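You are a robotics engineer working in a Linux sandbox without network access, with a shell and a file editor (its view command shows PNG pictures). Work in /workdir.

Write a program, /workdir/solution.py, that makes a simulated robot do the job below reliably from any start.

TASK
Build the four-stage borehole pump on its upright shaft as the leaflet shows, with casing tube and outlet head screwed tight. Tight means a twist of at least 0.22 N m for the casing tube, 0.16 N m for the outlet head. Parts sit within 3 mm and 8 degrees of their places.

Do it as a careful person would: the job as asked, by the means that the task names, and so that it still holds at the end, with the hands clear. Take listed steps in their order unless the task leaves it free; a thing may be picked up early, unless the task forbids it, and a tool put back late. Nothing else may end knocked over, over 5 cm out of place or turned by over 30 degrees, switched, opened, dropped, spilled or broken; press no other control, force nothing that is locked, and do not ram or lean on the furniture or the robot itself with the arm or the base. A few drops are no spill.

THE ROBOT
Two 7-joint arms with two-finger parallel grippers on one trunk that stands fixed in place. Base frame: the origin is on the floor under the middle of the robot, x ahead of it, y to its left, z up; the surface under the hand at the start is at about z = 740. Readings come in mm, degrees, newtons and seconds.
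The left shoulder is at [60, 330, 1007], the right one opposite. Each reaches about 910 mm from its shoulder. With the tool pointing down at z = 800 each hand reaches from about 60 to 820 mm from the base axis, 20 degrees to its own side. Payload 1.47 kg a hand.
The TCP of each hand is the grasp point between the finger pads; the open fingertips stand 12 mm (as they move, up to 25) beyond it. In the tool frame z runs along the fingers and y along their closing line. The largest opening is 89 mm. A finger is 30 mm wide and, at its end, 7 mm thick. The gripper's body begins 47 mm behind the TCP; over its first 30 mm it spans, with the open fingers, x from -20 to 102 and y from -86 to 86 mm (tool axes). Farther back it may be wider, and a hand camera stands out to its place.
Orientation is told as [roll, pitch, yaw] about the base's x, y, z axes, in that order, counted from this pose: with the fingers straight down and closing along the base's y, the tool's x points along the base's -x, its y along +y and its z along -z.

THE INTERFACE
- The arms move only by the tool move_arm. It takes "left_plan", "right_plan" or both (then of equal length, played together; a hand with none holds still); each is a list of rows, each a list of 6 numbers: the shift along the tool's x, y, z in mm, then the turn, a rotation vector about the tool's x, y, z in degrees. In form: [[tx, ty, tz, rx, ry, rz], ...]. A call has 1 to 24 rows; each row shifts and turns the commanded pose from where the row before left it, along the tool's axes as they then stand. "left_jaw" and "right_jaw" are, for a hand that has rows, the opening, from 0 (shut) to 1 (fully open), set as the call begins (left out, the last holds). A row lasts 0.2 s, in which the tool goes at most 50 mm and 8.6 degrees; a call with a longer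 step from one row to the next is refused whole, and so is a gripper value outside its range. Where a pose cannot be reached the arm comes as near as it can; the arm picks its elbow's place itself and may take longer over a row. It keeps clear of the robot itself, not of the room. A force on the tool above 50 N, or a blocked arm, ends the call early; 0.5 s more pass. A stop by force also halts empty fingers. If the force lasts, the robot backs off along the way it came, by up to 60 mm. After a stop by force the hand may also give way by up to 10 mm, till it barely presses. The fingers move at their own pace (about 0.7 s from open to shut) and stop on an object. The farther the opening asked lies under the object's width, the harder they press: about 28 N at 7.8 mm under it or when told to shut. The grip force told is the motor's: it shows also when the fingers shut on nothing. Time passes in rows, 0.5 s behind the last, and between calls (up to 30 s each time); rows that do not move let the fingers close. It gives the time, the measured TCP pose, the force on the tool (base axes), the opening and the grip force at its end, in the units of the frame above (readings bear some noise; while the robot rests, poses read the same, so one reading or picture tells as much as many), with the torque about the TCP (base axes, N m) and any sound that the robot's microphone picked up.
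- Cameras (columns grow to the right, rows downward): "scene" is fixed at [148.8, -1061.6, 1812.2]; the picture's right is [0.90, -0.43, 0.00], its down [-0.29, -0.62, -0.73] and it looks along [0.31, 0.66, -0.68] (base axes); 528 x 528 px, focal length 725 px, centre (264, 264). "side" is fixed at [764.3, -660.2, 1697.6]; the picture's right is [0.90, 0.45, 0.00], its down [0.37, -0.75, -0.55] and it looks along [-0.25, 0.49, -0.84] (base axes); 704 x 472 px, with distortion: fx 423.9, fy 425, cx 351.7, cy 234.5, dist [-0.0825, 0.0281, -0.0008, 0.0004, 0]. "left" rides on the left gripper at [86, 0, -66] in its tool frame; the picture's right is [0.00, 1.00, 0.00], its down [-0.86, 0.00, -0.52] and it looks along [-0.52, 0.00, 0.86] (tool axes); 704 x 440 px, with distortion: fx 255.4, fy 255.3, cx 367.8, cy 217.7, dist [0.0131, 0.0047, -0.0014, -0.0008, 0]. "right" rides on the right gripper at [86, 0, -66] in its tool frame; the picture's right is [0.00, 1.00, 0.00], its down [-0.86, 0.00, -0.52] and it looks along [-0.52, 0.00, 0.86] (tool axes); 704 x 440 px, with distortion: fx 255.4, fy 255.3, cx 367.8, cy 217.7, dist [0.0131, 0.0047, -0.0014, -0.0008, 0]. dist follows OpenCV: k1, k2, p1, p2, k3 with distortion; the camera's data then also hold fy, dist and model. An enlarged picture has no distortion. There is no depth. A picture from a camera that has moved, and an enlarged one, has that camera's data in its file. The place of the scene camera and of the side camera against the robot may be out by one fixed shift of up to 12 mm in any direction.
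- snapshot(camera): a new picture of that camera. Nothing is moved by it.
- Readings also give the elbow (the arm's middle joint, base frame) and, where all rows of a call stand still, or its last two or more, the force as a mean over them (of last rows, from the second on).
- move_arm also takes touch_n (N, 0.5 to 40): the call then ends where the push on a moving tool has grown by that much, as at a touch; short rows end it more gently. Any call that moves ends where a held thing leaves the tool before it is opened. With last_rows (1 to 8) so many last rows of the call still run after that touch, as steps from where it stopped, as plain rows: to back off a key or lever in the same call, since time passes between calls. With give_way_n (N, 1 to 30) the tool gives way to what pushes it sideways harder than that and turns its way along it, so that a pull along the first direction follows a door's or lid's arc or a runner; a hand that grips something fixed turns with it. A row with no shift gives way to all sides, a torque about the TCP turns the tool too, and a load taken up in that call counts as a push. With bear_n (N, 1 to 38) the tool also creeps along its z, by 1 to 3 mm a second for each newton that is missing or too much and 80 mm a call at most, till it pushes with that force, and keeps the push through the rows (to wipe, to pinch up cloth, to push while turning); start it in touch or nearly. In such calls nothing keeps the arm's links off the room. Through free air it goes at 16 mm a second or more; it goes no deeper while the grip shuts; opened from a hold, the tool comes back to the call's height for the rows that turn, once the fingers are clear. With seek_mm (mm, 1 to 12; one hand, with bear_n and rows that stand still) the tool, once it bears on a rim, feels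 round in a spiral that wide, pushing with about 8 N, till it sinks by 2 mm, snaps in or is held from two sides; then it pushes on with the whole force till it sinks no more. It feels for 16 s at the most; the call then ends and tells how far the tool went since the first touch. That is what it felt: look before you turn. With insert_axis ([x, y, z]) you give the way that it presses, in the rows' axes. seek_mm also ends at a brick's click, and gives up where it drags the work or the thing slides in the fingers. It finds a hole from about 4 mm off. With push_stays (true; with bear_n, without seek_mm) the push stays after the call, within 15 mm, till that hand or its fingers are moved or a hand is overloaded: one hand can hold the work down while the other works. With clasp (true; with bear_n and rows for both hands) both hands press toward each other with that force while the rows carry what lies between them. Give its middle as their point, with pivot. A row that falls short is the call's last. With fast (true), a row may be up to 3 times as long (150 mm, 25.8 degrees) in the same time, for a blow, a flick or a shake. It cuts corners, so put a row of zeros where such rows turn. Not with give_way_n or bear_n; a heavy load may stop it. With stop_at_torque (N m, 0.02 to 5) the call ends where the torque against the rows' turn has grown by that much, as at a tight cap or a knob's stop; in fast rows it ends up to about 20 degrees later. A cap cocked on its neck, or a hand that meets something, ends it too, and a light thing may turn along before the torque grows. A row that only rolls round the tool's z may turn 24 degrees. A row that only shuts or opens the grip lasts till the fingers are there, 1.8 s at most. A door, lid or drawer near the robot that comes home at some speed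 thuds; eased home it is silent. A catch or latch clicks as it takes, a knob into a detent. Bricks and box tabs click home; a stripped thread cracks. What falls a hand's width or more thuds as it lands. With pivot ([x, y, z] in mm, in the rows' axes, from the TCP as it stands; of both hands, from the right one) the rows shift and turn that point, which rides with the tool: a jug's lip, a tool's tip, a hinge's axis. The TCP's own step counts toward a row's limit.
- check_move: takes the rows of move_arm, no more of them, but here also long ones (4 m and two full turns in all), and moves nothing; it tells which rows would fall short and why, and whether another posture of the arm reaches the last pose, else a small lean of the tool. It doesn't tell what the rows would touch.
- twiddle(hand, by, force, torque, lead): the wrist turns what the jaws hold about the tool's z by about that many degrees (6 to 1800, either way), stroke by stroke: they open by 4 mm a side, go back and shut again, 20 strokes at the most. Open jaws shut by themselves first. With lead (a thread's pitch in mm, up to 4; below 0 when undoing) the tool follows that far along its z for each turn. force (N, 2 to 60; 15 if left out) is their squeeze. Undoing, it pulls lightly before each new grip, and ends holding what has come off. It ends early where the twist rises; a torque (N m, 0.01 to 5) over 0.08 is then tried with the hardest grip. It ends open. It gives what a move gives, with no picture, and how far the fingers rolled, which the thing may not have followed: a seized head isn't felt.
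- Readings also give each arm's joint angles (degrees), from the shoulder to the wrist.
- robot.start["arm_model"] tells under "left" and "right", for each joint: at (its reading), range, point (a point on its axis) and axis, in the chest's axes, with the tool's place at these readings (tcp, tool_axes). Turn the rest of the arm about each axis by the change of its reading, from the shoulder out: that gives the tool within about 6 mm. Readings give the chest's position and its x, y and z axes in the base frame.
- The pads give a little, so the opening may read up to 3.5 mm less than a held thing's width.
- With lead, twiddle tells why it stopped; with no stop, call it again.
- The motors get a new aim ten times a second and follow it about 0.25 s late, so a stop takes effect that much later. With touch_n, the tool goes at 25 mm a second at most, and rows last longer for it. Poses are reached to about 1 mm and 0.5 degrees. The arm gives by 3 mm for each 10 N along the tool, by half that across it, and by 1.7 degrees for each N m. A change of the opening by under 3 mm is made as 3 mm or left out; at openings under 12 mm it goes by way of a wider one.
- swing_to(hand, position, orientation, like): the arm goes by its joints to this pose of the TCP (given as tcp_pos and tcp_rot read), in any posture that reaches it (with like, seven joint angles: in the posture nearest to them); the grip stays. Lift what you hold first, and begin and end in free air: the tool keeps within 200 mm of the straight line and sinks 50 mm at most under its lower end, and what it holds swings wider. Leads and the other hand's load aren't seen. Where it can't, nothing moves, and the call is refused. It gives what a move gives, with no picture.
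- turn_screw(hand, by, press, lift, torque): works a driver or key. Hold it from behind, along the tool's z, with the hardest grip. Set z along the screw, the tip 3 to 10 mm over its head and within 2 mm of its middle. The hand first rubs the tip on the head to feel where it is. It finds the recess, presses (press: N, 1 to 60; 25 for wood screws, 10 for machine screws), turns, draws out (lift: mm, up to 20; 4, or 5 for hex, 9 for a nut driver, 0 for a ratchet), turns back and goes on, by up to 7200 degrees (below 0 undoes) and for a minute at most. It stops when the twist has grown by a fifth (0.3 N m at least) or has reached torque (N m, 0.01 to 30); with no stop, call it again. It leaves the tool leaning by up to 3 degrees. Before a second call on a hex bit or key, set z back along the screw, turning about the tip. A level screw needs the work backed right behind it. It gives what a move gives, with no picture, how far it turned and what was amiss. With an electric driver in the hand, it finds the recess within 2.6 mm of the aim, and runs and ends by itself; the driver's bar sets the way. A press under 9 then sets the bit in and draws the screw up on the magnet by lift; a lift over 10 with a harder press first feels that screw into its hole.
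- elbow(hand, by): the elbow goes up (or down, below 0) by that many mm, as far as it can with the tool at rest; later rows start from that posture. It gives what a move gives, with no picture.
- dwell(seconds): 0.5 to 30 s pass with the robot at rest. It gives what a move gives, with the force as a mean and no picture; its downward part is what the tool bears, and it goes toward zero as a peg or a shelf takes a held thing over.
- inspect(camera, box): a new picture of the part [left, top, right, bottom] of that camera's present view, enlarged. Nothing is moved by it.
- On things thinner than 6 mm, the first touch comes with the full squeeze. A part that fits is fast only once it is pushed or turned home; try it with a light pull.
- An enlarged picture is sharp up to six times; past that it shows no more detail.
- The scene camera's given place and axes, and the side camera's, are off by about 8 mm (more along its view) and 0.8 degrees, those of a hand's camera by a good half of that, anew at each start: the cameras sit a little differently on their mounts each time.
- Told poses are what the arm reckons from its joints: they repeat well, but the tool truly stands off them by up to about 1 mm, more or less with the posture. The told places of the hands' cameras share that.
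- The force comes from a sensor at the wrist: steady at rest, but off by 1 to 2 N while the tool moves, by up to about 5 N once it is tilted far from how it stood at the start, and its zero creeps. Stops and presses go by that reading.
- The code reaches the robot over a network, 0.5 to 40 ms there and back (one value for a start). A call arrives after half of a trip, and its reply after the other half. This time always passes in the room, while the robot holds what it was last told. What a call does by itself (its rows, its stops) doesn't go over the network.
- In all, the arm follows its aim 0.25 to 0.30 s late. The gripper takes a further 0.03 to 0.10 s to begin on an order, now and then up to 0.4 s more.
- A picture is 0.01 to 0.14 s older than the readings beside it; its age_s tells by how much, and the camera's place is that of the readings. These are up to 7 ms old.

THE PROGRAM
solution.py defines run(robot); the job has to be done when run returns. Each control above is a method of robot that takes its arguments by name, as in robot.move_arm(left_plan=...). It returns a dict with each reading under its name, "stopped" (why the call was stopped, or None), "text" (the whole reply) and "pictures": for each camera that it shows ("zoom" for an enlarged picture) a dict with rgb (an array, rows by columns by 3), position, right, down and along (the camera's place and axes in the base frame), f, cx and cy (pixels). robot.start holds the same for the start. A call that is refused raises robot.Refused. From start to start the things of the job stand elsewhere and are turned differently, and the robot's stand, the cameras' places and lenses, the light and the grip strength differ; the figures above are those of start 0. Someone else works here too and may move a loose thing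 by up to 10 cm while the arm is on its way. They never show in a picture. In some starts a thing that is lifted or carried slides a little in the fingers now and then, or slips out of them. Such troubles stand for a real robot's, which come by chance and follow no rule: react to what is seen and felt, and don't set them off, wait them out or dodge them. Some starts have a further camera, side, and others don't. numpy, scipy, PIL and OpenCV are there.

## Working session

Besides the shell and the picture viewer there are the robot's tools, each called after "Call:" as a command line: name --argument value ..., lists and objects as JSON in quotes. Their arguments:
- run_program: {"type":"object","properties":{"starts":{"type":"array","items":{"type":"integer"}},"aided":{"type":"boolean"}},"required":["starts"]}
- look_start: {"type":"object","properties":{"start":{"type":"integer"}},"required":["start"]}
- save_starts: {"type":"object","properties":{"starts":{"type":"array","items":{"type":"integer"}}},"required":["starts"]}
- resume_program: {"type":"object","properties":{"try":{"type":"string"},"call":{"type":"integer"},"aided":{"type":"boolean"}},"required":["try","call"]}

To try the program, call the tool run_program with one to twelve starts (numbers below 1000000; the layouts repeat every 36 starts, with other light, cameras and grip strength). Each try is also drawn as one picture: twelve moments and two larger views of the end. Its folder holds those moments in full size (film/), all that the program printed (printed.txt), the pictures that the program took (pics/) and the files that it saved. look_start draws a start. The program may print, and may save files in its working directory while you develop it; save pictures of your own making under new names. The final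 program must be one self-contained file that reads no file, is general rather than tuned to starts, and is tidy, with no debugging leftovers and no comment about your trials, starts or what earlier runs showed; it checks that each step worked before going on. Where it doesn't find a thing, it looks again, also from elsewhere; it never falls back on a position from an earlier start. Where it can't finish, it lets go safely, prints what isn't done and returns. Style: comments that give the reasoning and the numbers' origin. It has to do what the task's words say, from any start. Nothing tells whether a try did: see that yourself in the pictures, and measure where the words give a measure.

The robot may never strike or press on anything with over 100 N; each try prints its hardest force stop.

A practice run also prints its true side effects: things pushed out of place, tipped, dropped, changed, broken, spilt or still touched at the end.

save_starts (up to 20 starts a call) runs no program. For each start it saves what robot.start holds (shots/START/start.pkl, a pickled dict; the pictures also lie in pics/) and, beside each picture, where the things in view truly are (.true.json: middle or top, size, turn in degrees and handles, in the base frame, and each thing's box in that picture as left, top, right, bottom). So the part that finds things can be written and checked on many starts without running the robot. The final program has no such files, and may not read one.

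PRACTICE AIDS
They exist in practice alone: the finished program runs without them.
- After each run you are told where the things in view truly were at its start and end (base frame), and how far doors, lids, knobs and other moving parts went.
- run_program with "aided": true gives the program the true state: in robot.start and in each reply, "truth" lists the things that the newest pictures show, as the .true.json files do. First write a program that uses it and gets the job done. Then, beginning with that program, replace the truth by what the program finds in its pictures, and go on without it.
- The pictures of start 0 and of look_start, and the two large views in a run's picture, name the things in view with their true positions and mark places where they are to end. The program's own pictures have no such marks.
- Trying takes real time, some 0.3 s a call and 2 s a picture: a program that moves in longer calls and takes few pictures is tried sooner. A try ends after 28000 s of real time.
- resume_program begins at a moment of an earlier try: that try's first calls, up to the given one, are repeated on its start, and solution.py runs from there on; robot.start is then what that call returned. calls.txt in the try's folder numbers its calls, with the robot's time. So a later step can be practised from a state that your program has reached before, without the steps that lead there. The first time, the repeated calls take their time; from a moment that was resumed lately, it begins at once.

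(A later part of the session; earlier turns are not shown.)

```bash
cd /workdir; cat src/10_basics* src/12_parts* src/25_room* src/30_hand*
```

```text
"""Builds the four-stage borehole pump.

The hands' cameras are calibrated on the grain of the bench, which is then mapped. Each part is
picked up with leaning fingers, so that the hand's camera looks straight down on it; the part and
the shaft are measured from one pose, and the part is taken down till it touches at the height
that it should have. The casing tube is first stood on end. Tube and head are screwed down from
above to a torque. The tube's ends look alike, but only one takes the head; if the head finds no
thread, the tube is taken off and turned over.

After any setback the hands are cleared, the bench is mapped anew and the step is tried again. A
part that has fallen over is stood up first, and one that has not gone home is taken off again.

Lengths are in mm and angles in degrees; places are in the robot's base frame.
"""
import itertools
from collections import Counter
from dataclasses import dataclass, field, replace
from functools import cached_property

import cv2
import numpy as np
from scipy.ndimage import maximum_filter
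from scipy.optimize import least_squares
from scipy.spatial.distance import cdist
from scipy.spatial.transform import Rotation

BENCH = 740.0       # height of the bench top, from the task
UP = np.array([0.0, 0.0, 1.0])


class Setback(Exception):
    """A step has gone wrong, but may work when tried again."""


# dev{
LOG = open("log.txt", "w")
def note(*words):
    print(*[np.round(w * 1.0, 2).tolist() if isinstance(w, (np.ndarray, float)) else w for w in words], file=LOG, flush=True)
def note_move(what, hand, reply, *more):
    g = lambda k: np.array(reply[hand.name + "_" + k], float)
    why = reply["stopped"] or ""
    why = "TOUCH" if "changed by as much as was asked" in why else why[:400]
    note("  " + what, hand.name, getattr(hand.robot, "n", ""), reply["t"], *more, "tcp", g("tcp_pos"), "err", g("tcp_pos") - hand.aim[0], "j", np.round(g("joint angles")).astype(int).tolist(), "F", g("contact_force"), "w", float(g("grip_width")), why, "")
    heard = [l for l in reply["text"].split("\n") if "sound" in l or "hear" in l or "thud" in l]
    if heard or why not in ("", "TOUCH"): note("  EVENT", reply["t"], g("tcp_pos"), why[:150], heard)
# }dev
# ------------------------------------------------------------------ geometry

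def unit(vector):
    return vector / np.linalg.norm(vector, axis=-1, keepdims=True)


def wrap(angle, period=360.0):
    return (angle + period / 2) % period - period / 2


def level(heading):
    """Horizontal unit vector at this angle from the base's x axis."""
    a = np.radians(heading)
    return np.stack([np.cos(a), np.sin(a), np.zeros_like(a)], -1)


def bearing(vector):
    return np.degrees(np.arctan2(vector[..., 1], vector[..., 0]))


def turn(rotation_vector):
    """Rotation matrix of a rotation vector in degrees."""
    return Rotation.from_rotvec(np.asarray(rotation_vector, float), degrees=True).as_matrix()


def turn_of(matrix):
    return Rotation.from_matrix(matrix).as_rotvec(degrees=True)


def attitude(heading, lean):
    """Tool axes (as columns) with level closing line and the fingers leaning from straight
    down towards the heading. The hand's camera is then on the heading's side, on top."""
    ahead, t = level(heading), np.radians(np.asarray(lean, float))[..., None]
    x, z = ahead * np.cos(t) + UP * np.sin(t), ahead * np.sin(t) - UP * np.cos(t)
    return np.stack([x, np.cross(z, x), z], -1)


def at_height(point, z):
    return np.array([point[0], point[1], z], float)


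# --------------------------------------------------------------------- parts

# Colours as ranges of lightness, red over green and blue over green, as logarithms against the
# wood's. They are read off pictures, and are wide enough for both lit and shaded faces.
WOOD = (-1.0, 0.35), (-0.13, 0.13), (-0.13, 0.15)
BLUE = (-0.6, 0.6), (-1.2, -0.25), (0.25, 1.0)
RED = (-0.7, 0.5), (0.2, 1.3), (-0.3, 0.3)
GREEN = (-0.5, 0.6), (-1.6, -0.35), (-0.7, -0.05)
BRASS = (-0.7, 0.9), (-0.2, 0.35), (-1.0, -0.07)
WHITE = (0.25, 1.2), (-0.25, 0.05), (-0.06, 0.25)
IVORY = (0.25, 1.2), (-0.25, 0.05), (-0.2, 0.25)
GREY = (-0.1, 0.9), (-0.25, 0.05), (0.0, 0.25)
BLACK = (-1.8, -0.1), (-0.25, 0.0), (0.04, 0.25)
GLOSSY_BLACK = (-1.8, 0.2), (-0.25, 0.05), (0.0, 0.25)
SHADE = (-2.5, 0.1), (-0.25, 0.3), (-0.7, 0.25)
SLATE = (-0.7, 0.4), (-0.5, -0.1), (0.1, 0.4)
STEEL = (0.15, 1.5), (-0.3, 0.0), (0.0, 0.3)
THIN_STEEL = (-0.3, 1.5), (-0.3, 0.02), (0.02, 0.3)


@dataclass(frozen=True, eq=False)
class Kind:
    """A kind of round part. Measures are in mm, from pictures; heights count from its foot."""
    name: str
    profile: tuple      # corners (radius, height) of the convex shape that wraps it, from its foot up
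    rings: tuple        # round edges (radius, height) that show from above, the clearest first
    bands: tuple        # (radius, height, colour) of places that tell it from the other kinds
    width: float = 0    # across the wall by which it is held for fitting
    low: float = 0      # the lowest that a finger's corner then comes
    side: tuple = ()    # its colour when it has fallen over
    underside: tuple = ()       # round edges that show when it stands on its head, if they are others

    @cached_property
    def radius(self):
        return max(radius for radius, _ in self.profile)

    @cached_property
    def height(self):
        return self.profile[-1][1]

    def core(self):
        """A height that it fills however it lies, so that all views agree on the colour there."""
        return 1.3 * min(self.radius, self.height / 2)

    def ends_alike(self):
        return len(self.profile) == 2

    def wall(self):
        """The heights between which it is widest."""
        return np.array([height for radius, height in self.profile if radius == self.radius])

    def reach(self, cosine):
        """How far it reaches from its middle in a direction at this cosine to its axis."""
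        sine = np.sqrt(max(1 - cosine ** 2, 0))
        return max(radius * sine + (height - self.height / 2) * cosine for radius, height in self.profile)

    def toppled(self, heading):
        """Its axis when it has fallen over: it then lies on the last stretch of its profile."""
        wider, higher = np.subtract(self.profile[-1], self.profile[-2])
        return unit(higher * level(heading) + wider * UP)


STRAINER = Kind("strainer ring", ((29.5, 0), (29.5, 26)), ((28.2, 26), (29.6, 26)),
                ((28.85, 26, THIN_STEEL), (18, 0, SHADE)), 59, 15, STEEL)
SPACER = Kind("thrust spacer", ((8.3, 0), (8.3, 12)), ((6.2, 11.5), (8.3, 11.5)),
              ((7.3, 11.5, BRASS), (2, 6, SHADE)), 16.5, 2.5, BRASS)
CUP = Kind("stage cup", ((22, 0), (27, 3), (27, 15.5)), ((24.1, 15), (27, 15), (9.5, 3)),
           ((25.5, 15, GLOSSY_BLACK),), 54, 4.5, BLACK, ((27, 12.2), (23.8, 12.2), (22, 15), (11.7, 15)))
IMPELLER = Kind("stage impeller", ((5.6, 0), (21.5, 0), (21.5, 8), (8.2, 21)), ((21.5, 7.7), (12, 8), (5.4, 21)),
                ((15, 8, WHITE), (19.5, 8, WHITE)), 16.5, 11, IVORY)
DIFFUSER = Kind("stage diffuser", ((22, 0), (27, 3), (27, 11.5)), ((24, 11.3), (27, 11.3), (8.9, 3.8)),
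                ((25.5, 11.3, BLUE),), 54, 4, BLUE, ((27, 8), (23.7, 8), (21.9, 11), (10.8, 11), (9, 8)))
SLEEVE = Kind("bearing sleeve", ((8.1, 0), (8.1, 11)), ((6, 11), (8.1, 11)),
              ((7, 11, WHITE), (2, 6, SHADE)), 16, 2.5, WHITE)
SPIDER = Kind("bearing spider", ((22, 0), (27, 3), (27, 18.5)), ((24, 18.5), (27, 18.5), (12.5, 14), (8.6, 14)),
              ((25.5, 18.5, RED),), 54, 5, RED, ((27, 15), (23.7, 15), (21, 17.5), (12.5, 16)))
SEAT = Kind("valve seat", ((22, 0), (27, 3), (27, 12.5)), ((23.8, 12.5), (27, 12.5), (19, 10.5), (11.8, 7.5)),
            ((25.5, 12.5, GREY), (15, 9, GREY)), 54, 4, STEEL,
            ((27, 9.5), (23.8, 9.5), (21.9, 12.5), (13.6, 12.5), (11.8, 9.5)))
POPPET = Kind("poppet", ((10.5, 0), (17.5, 7), (17.5, 8.5), (6, 21)), ((17.5, 8.5), (5.1, 21)),
              ((12, 8.5, GREEN),), 12, 12, GREEN)
HEAD = Kind("outlet head", ((26.2, 0), (29.8, 7), (29.8, 17), (21, 43)), ((12.8, 43), (20, 43), (24.3, 21), (29.8, 17)),
            ((20, 43, BRASS), (5, 40, SHADE)), 42, 27, BRASS, ((19.7, 42.5), (26.1, 42.5), (29.6, 35), (13.1, 22)))
TUBE = Kind("casing tube", ((30, 0), (30, 138)), ((28.5, 138), (30, 138)), ((29.2, 138, THIN_STEEL),), 59.5, 108, STEEL)
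BASE = Kind("pump base", ((62, 0), (62, 60)), ((24, 60), (26.5, 60)), ((15, 48, BRASS), (50, 8, SLATE)))

LOOSE_KINDS = TUBE, HEAD, STRAINER, SPIDER, DIFFUSER, SEAT, CUP, IMPELLER, POPPET, SPACER, SLEEVE  # dev

# The shaft is a hexagon with a tapered tip; the impellers' bores are hexagons, too. These measures,
# and those of the plate and the leaflet, are also taken from pictures.
SHAFT_TOP, SHAFT_RADIUS = 157.0, 6.0
TIP_APOTHEM, BORE_APOTHEM = 2.65, 5.35
PLATE_WIDTH, PLATE_HEIGHT = 120.0, 5.0
LEAFLET_WIDTH, LEAFLET_HEIGHT, LEAFLET_LEAN = 420.0, 270.0, 30.0

# The leaflet's steps, with the height above the bench at which each part's foot comes to rest, as
# measured by touch; a stage is 22 mm high. Tube and head rest on their threads there.
STEPS = [(STRAINER, 22.0), (SPACER, 48.0),
         *((kind, first + 22 * stage) for stage in range(4)
           for kind, first in ((CUP, 57.2), (IMPELLER, 60.0), (DIFFUSER, 69.8))),
         (SLEEVE, 147.4), (SPIDER, 144.5), (SEAT, 160.3), (POPPET, 164.0), (TUBE, 51.6), (HEAD, 178.6)]
TIGHT = {TUBE: 0.22, HEAD: 0.16}              # N m, from the task
THREAD_LEAD, THREAD_TRAVEL = 1.5, 4.3         # both threads go down by this much in just under three turns


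@dataclass(eq=False)
class Thing:
    """A part on the bench."""
    kind: Kind
    foot: np.ndarray                          # the point under its middle
    axis: np.ndarray = field(default_factory=UP.copy)     # the way that its own top faces
    score: float = 1.0
    sure: bool = False                        # whether it is known which end of the axis is the top

    def upright(self):
        return self.axis[2] > 0.9

    def lies(self):
        return abs(self.axis[2]) < 0.9

    def middle(self):
        return self.foot + self.kind.reach(-self.axis[2]) * UP

    def top(self):
        return self.middle()[2] + self.kind.reach(self.axis[2]) - BENCH

    def length(self):
        """As seen from above, along the way that its axis heads."""
        return 2 * max(self.kind.reach(sign * np.hypot(*self.axis[:2])) for sign in (1, -1))

    def extent(self):
        return max(self.kind.radius, self.length() / 2)

    def rings(self):
        return self.kind.rings if self.upright() or not self.kind.underside else self.kind.underside

    def focus(self):
        """The point at which a picture of it is aimed."""
        return self.middle() if self.lies() else self.foot + self.rings()[0][1] * UP


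# ----------------------------------------------------------------- clearance

FULL_OPENING = 88.8     # as the open gripper reads
FINGER_HALF_WIDTH, FINGER_THICKNESS = 15.0, 7.0       # from the task
BODY_RADIUS = 90.0      # of the arms and their pedestals, with the margin that the robot keeps from itself


def finger_reach(opening):
    """How far the fingertips stand beyond the TCP. The fingers ride on 55 mm links that are
    upright at 20 mm opening, which gives the stated 12 mm when open and 25 mm at most."""
    return 25 - 54.8 + np.sqrt(54.8 ** 2 - (opening / 2 - 10) ** 2)


def finger_edge(opening):
    """The point between the fingertips' corners that are lowest when the fingers lean."""
    return np.array([-FINGER_HALF_WIDTH, 0, finger_reach(opening)])


def hand_balls(opening):
    """Balls (x, y, z, radius in the tool's frame) that wrap the hand, after its stated sizes and
    pictures of it; the fingers' come first."""
    tip, pad = finger_reach(opening), opening / 2
    finger = [(x, pad + 3.5, tip - 4, 4.5) for x in (-11, -4, 4, 11)]
    finger += [(x, pad + 6, tip - back, 7.5) for x in (-8, 8) for back in (14, 28)]
    link = [(0, pad + 12, tip - 46, 12), (0, 44 + opening / 3, -43 - opening / 4.5, 15)]
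    body = [(0, y, -68, 23) for y in (-32, 0, 32)] + [(0, y, -100, 29) for y in (-24, 24)]
    body += [(20, y, -59, 15) for y in (-14, 0, 14)]                    # the palm's front edge
    body += [(0, 0, -135, 42), (0, 0, -185, 45), (0, 0, -240, 50)]
    body += [(-38, 0, -95, 27), (90, 0, -75, 20), (62, 0, -97, 12)]     # back box, camera, its stick
    return np.array([(x, s * y, z, r) for x, y, z, r in finger + link for s in (1, -1)] + body)


FINGER_BALLS = 16


def block(foot, height, radius=0.0, length=0.0, width=0.0, heading=0.0):
    """An upright obstacle: a rectangle with `radius` added all round, or just a round post."""
    return np.array(foot[:2]), BENCH + height, radius, np.array([length, width]) / 2, turn(heading * UP)[:2, :2]


class Room:
    """What is in a hand's way: blocks, the leaning leaflet and the robot's own body."""

    def __init__(self, blocks, leaflet=None, body=()):
        self.blocks = blocks
        self.leaflet = leaflet                # middle of its foot, and the heading away from the robot
        self.body = body                      # middles of balls

    def gaps(self, centres, radii):
        """Each ball's distance from the nearest thing, the bench top aside."""
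        gap = np.full(centres.shape[:-1], 500.0)
        for middle, top, radius, half, axes in self.blocks:
            beside = np.linalg.norm(np.maximum(np.abs((centres[..., :2] - middle) @ axes) - half, 0), axis=-1) - radius
            above = centres[..., 2] - top
            outside = np.hypot(np.maximum(beside, 0), np.maximum(above, 0))
            gap = np.minimum(gap, outside + np.minimum(np.maximum(beside, above), 0))
        if len(self.body):
            gap = np.minimum(gap, cdist(centres.reshape(-1, 3), self.body).min(1).reshape(gap.shape) - BODY_RADIUS)
        if self.leaflet is not None:
            foot, heading = self.leaflet
            back, along = (centres - foot) @ level(heading), (centres - foot) @ level(heading + 90)
            up, lean = centres[..., 2] - BENCH, np.radians(LEAFLET_LEAN)
            faces = np.stack([up * np.sin(lean) - back * np.cos(lean),
                              np.abs(along) - LEAFLET_WIDTH / 2, up - LEAFLET_HEIGHT])
            gap = np.minimum(gap, faces.max(0))
        return gap - radii


# -------------------------------------------------------------------- motion

HAND_AT_ZERO = np.diag([-1.0, 1.0, -1.0])     # tool axes at roll = pitch = yaw = 0
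CAMERA_ON_TOOL = np.array([86.0, 0.0, -66.0])     # place and direction of view, from the task
CAMERA_LOOK = np.array([-0.5176, 0.0, 0.8556])
STILL = [[0.0] * 6]
TOUCH = 6.0                                   # N; well over the 2 N that the sensor is off in motion
OVERSHOOT = 22.0                              # a touch is only felt for sure if the move would go on by 10 mm
OUT_OF_REACH = 1000.0                         # as a cost


@dataclass
class Grip:
    """A part in the fingers; its foot and its directions are in the tool's frame."""
    kind: Kind
    width: float
    foot: np.ndarray
    axis: np.ndarray
    upward: np.ndarray = None                 # what is to point up as it is set down, if not its axis
    flats: np.ndarray = None                  # the way that one flat of an impeller's bore faces

    def bottom(self, tool):
        """From the TCP to the point under the part's middle that is level with its lowest one."""
        axis = tool @ self.axis
        return tool @ self.foot + self.kind.height / 2 * axis - self.kind.reach(-axis[2]) * UP

    def balls(self):
        end = min(15.0, self.kind.height / 2)
        return np.array([[*(self.foot + height * self.axis), np.hypot(self.kind.radius, end)]
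                         for height in np.linspace(end, self.kind.height - end, 5)])


def posture_cost(joints):
    """Grows as the elbow folds up or stretches out, and as the wrist twists or straightens: a
    straight wrist has to spin round for small moves."""
    elbow, forearm, wrist, roll = joints[:, 3:].T
    return ((np.maximum(elbow - 140, 0) / 10) ** 2 + (np.maximum(60 - elbow, 0) / 15) ** 2
            + (forearm / 110) ** 4 + (roll / 110) ** 4 + (np.maximum(35 - np.abs(wrist), 0) / 8) ** 2)


def shortage(gaps):
    """Cost of the gaps at fingers, hand and arm; steep where one is much less than wanted."""
    return sum(30 * (np.maximum(wanted - gap, 0) / wanted) ** 2 for gap, wanted in zip(gaps, (7, 16, 30)))


class Hand:
    """One arm with its gripper and camera."""

    def __init__(self, robot, name):
        self.robot, self.name = robot, name
        self.side = 1 if name == "left" else -1
        start = robot.start
        self.chain = Chain(start["arm_model"][name], np.array(start["chest position"]), self.side)
        self.camera = start["pictures"][name]
        self.mount = np.zeros(6)              # the camera's error on its mount, see find_mount()
        self.wood = None                      # the bench's colour, known once it is calibrated
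        self.grip = None
        self.parking = np.array([380.0, self.side * 450.0, 1100.0]), attitude(self.side * 20, 15)
        self.read(start)
        self.aim = self.tcp, self.tool        # the commanded pose, from which rows count

    def read(self, reply):
        def told(key):
            return np.array(reply[f"{self.name}_{key}"], float)
        self.tcp, self.joints = told("tcp_pos"), told("joint angles")
        self.tool = Rotation.from_euler("xyz", told("tcp_rot"), degrees=True).as_matrix() @ HAND_AT_ZERO
        self.force, self.torque = told("contact_force"), told("ft_torque")
        self.opening = float(told("grip_width"))
        self.stopped = reply["stopped"]
        if self.stopped:
            self.aim = self.tcp, self.tool
        if self.grip and self.opening < self.grip.width - 4:
            note("LOST", self.name, self.tcp, self.opening)
            self.grip = None
            raise Setback("it slipped out of the fingers")

    def foot(self):
        """Where the foot of the part in the fingers is."""
        return self.tcp + self.tool @ self.grip.foot

    def bottom(self):
        return self.tcp + self.grip.bottom(self.tool)

    # ---- moves along straight lines

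    def rows(self, rows, opening=None, **options):
        if opening is not None:
            options[self.name + "_jaw"] = float(np.clip(opening / FULL_OPENING, 0, 1))
        reply = self.robot.move_arm(**{self.name + "_plan": rows}, **options)
        note_move("rows", self, reply, len(rows), options)
        self.read(reply)

    def line(self, tcp, tool=None, **options):
        """Go straight towards a pose. Returns False where the move was stopped."""
        start, axes = self.aim
        tool = axes if tool is None else tool
        spin = turn_of(axes.T @ tool)
        # A row may go 50 mm and 8.6 degrees at most, and a call has up to 24 rows.
        count = int(max(1, np.ceil(np.linalg.norm(tcp - start) / 40), np.ceil(np.linalg.norm(spin) / 8)))
        rows = [[*((axes @ turn(spin * i / count)).T @ (tcp - start) / count).tolist(), *(spin / count).tolist()]
                for i in range(count)]
        self.aim = np.array(tcp, float), tool
        for first in range(0, count, 24):
            self.rows(rows[first:first + 24], **options)
            if self.stopped:
                return False
        return True

    def go(self, tcp, tool=None, within=1.2, **options):
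        """Go straight to a pose through free air, and see that it is reached: the arm is good to 1 mm."""
        tool = self.aim[1] if tool is None else tool
        for _ in range(3):
            if not self.line(tcp, tool, **options):
                raise Setback("the hand was stopped on its way")
            if np.linalg.norm(self.tcp - tcp) > within:
                self.rest()
            if np.linalg.norm(self.tcp - tcp) <= within:
                return
            # In awkward postures the arm falls short and says nothing; rows then count from there.
            self.aim = self.tcp, self.tool
        if np.linalg.norm(self.tcp - tcp) > 2 * within:
            raise Setback("the arm does not reach")

    def rise(self, height):
        if self.aim[0][2] < height:
            self.go(at_height(self.aim[0], height), within=4)

    def lift(self, height):
        """Rise till what it holds, or else its fingertips, are this high over the bench."""
        lowest = self.bottom()[2] if self.grip else self.tcp[2] - 30
        self.rise(self.tcp[2] + BENCH + height - lowest)

    def feel_down(self, depth):
        """Go down by so much at most; True where that ended at a touch."""
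        return not self.line(self.aim[0] - depth * UP, touch_n=TOUCH)

    def jaws(self, opening):
        """Set the opening; opening the jaws lets go of what they hold."""
        if opening > self.opening:
            self.grip = None
        if abs(opening - self.opening) > 1:
            self.rows(STILL, opening)

    def take(self, grip):
        self.jaws(0)
        note("  shut", self.opening)
        # The pads give by up to 3.5 mm. The head is an octagon, which they may meet across its corners.
        if not -3.5 < self.opening - grip.width < (4.5 if grip.kind is HEAD else 2):
            raise Setback("the fingers have not closed on it")
        self.grip = grip

    def rest(self):
        """Stand still for a steady force reading."""
        self.rows(STILL * 2)
        return self.force

    # ---- judging ways

    def pedestal(self):
        """Points along the arm's pedestal, and round its shoulder, which is some 20 mm thicker."""
        shoulder = self.chain.shoulder
        return np.vstack([np.linspace(at_height(shoulder, BENCH), shoulder, 6), shoulder + circle(22, 0, 8)])

    def parked_arm(self):
        """Points along the arm, from the shoulder to the camera, as it stands when parked."""
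        tcp, tool, points, _ = (value[0] for value in self.chain.forward(self.chain.solve(*self.parking)[0]))
        corners = np.array([*points[[0, 3, 4, 6]], tcp, tcp + tool @ CAMERA_ON_TOOL])
        return np.linspace(corners[:-1], corners[1:], 6).reshape(-1, 3)

    def clearance(self, room, joints, opening=None, grip=None):
        """For rows of postures: the least gap at the fingers, at the rest of the hand and at the arm."""
        tcp, tool, points, axes = self.chain.forward(np.reshape(joints, (-1, 7)))
        balls = hand_balls(self.opening if opening is None else opening)
        centres = tcp[:, None] + balls[:, :3] @ tool.transpose(0, 2, 1)
        gaps = room.gaps(centres, balls[:, 3])
        body = slice(FINGER_BALLS, None)
        gaps[:, body] = np.minimum(gaps[:, body], centres[:, body, 2] - balls[body, 3] - BENCH)
        if grip:
            load = grip.balls()
            gaps = np.hstack([gaps, room.gaps(tcp[:, None] + load[:, :3] @ tool.transpose(0, 2, 1), load[:, 3])])
        # The forearm lies along joint 5's axis, 343 mm long, and is thickest at the wrist.
        wrist, elbow = points[:, 4], points[:, 3]
        along = axes[:, 4] * np.sign(np.sum(axes[:, 4] * (elbow - wrist), 1, keepdims=True))
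        arm = np.stack([wrist + along * far for far in range(0, 350, 57)] + [elbow], 1)
        radii = np.array([62, 58, 52, 48, 48, 48, 48, 65])
        arm_gaps = np.minimum(room.gaps(arm, radii), arm[..., 2] - radii - BENCH)
        return gaps[:, :FINGER_BALLS].min(1), gaps[:, FINGER_BALLS:].min(1), arm_gaps.min(1)

    def carrying_costs(self, room, joints, grip, stops):
        """The worst cost met on straight lines from that posture through the stops, and that of the
        last posture. Each stop is a pair of TCPs and tool axes, with a row for each way to be judged."""
        joints = np.tile(joints, (len(stops[0][0]), 1))
        tcp, tool = self.chain.forward(joints)[:2]
        worst = np.zeros(len(joints))
        for next_tcp, next_tool in stops:
            spin = turn_of(tool.transpose(0, 2, 1) @ next_tool)
            steps = 1 + int(np.linalg.norm([(next_tcp - tcp) / 60, spin / 15], axis=-1).max())
            for share in np.arange(1, steps + 1) / steps:
                joints, reached = self.chain.solve(tcp + share * (next_tcp - tcp), tool @ turn(share * spin), joints)
                gaps = self.clearance(room, joints, grip.width, grip)
                cost = posture_cost(joints) + shortage(gaps) + OUT_OF_REACH * ~reached
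                worst = np.maximum(worst, cost)
            tcp, tool = next_tcp, next_tool
        return worst + cost

    # ---- moves by the joints

    def swing(self, tcp, tool, joints):
        angles = Rotation.from_matrix(tool @ HAND_AT_ZERO).as_euler("xyz", degrees=True)
        reply = self.robot.swing_to(hand=self.name, position=tcp.tolist(), orientation=angles.tolist(),
                                    like=joints.tolist())
        self.aim = tcp, tool
        note_move("swing", self, reply, np.abs(reply[self.name + "_joint angles"] - joints).max())
        self.read(reply)
        if self.stopped:
            raise Setback("the hand was stopped on its way")

    def travel(self, room, tcp, tool, joints=None):
        """Take the empty hand to a pose by a way that is clear: a swing, with a straight rise
        before it and a straight descent after it where that is needed.

        Swings also put the arm back into a chosen posture; in rows alone, elbow and wrist
        drift until a joint is at its limit."""
        tcp = np.array(tcp, float)
        if joints is None:
            joints = self.chain.solve(tcp, tool)[0][0]
        # A swing keeps clear of the robot itself, but a straight rise can run into the other arm.
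        room, body = Room(room.blocks, room.leaflet), Room([], body=room.body)
        here, there = np.min(self.clearance(room, [self.joints, joints]), 0)
        if there < 0:
            raise Setback(f"the {self.name} hand has no room there")
        # The way should be 30 mm clear, or no tighter than its ends are.
        wanted = min(30.0, here - 3, there - 3)
        end, last = tcp, joints
        for height in (0, 950, 1000, 1050, 1100, 1150):
            start, higher = (at_height(point, max(point[2], height)) for point in (self.aim[0], tcp))
            first, posture = self.chain.solve([start, higher], [self.aim[1], tool], [self.joints, joints])[0]
            # At the very edge of its reach, the robot would take some quite other posture.
            if posture[3] > STRETCHED + 10:
                end, last = higher, posture
            postures = np.linspace([self.joints, first, last], [first, last, joints], 25).reshape(-1, 7)
            lowest = self.chain.forward(postures)[0][:, 2].min()
            before, risen = np.min(self.clearance(body, [self.joints, first]), 0)
            if (np.min(self.clearance(room, postures)) < wanted or lowest < min(tcp[2], self.tcp[2]) - 15
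                    or risen < min(before, 0) - 10):
                continue
            if start[2] > self.aim[0][2] and not self.line(start):
                raise Setback("the hand was stopped on its way")
            try:
                self.swing(end, tool, last)
            except self.robot.Refused as why:
                note("  refused", why, start, end)
                continue
            if end[2] > tcp[2]:
                self.go(tcp, within=4)
            return
        raise Setback(f"the {self.name} hand finds no clear way")

    # ---- pictures

    def pixels(self, points):
        """Roughly where the camera now sees these points; the lens distorts little."""
        across = np.array([0.0, 1.0, 0.0])
        axes = self.tool @ np.column_stack([across, np.cross(CAMERA_LOOK, across), CAMERA_LOOK])
        local = (points - self.tcp - self.tool @ CAMERA_ON_TOOL) @ axes - self.mount[:3]
        return local[..., :2] / local[..., 2:] * self.camera["f"] + [self.camera["cx"], self.camera["cy"]]

    def picture(self, box):
        reply = self.robot.inspect(camera=self.name, box=[int(round(edge)) for edge in box])
        return reply["pictures"]["zoom"]

    def wide_picture(self):
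        """The middle of the camera's view, down to the fingertips."""
        middle, tips = self.pixels(self.tcp + self.tool @ [FINGER_HALF_WIDTH, 0, finger_reach(self.opening)])
        return self.picture([middle - 220, 0, middle + 220, tips - 6])

    def close_up(self, point, radius):
        """An enlarged view that holds a ball of this radius round the point."""
        size = np.array(self.camera["rgb"].shape[1::-1])
        ray = unit(point - self.tcp - self.tool @ CAMERA_ON_TOOL)
        across = np.array([self.tool[:, 1], unit(np.cross(ray, self.tool[:, 1]))])
        pixels = self.pixels(point + radius * np.vstack([across, -across]))
        # Beyond six times, enlarging shows no more.
        half = size / 2 * np.clip((np.ptp(pixels, axis=0) / size).max(), 1 / 6, 1)
        middle = np.clip((pixels.min(0) + pixels.max(0)) / 2, half, size - half)
        note("  picture", self.name, point, radius)
        return View(self.picture([*(middle - half), *(middle + half)]), self.mount, self.wood)

    def calibrate(self, pictures):
        """Learn the camera's mount and the bench's colour, if these pictures agree well enough."""
        wood = np.median(np.vstack([picture["rgb"].reshape(-1, 3) for picture in pictures]), 0)
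        mount, error = find_mount([View(picture, np.zeros(6), wood) for picture in pictures])
        note("calibrated", self.name, mount, error, wood)
        if error < 0.6:
            self.mount, self.wood = mount, wood
```

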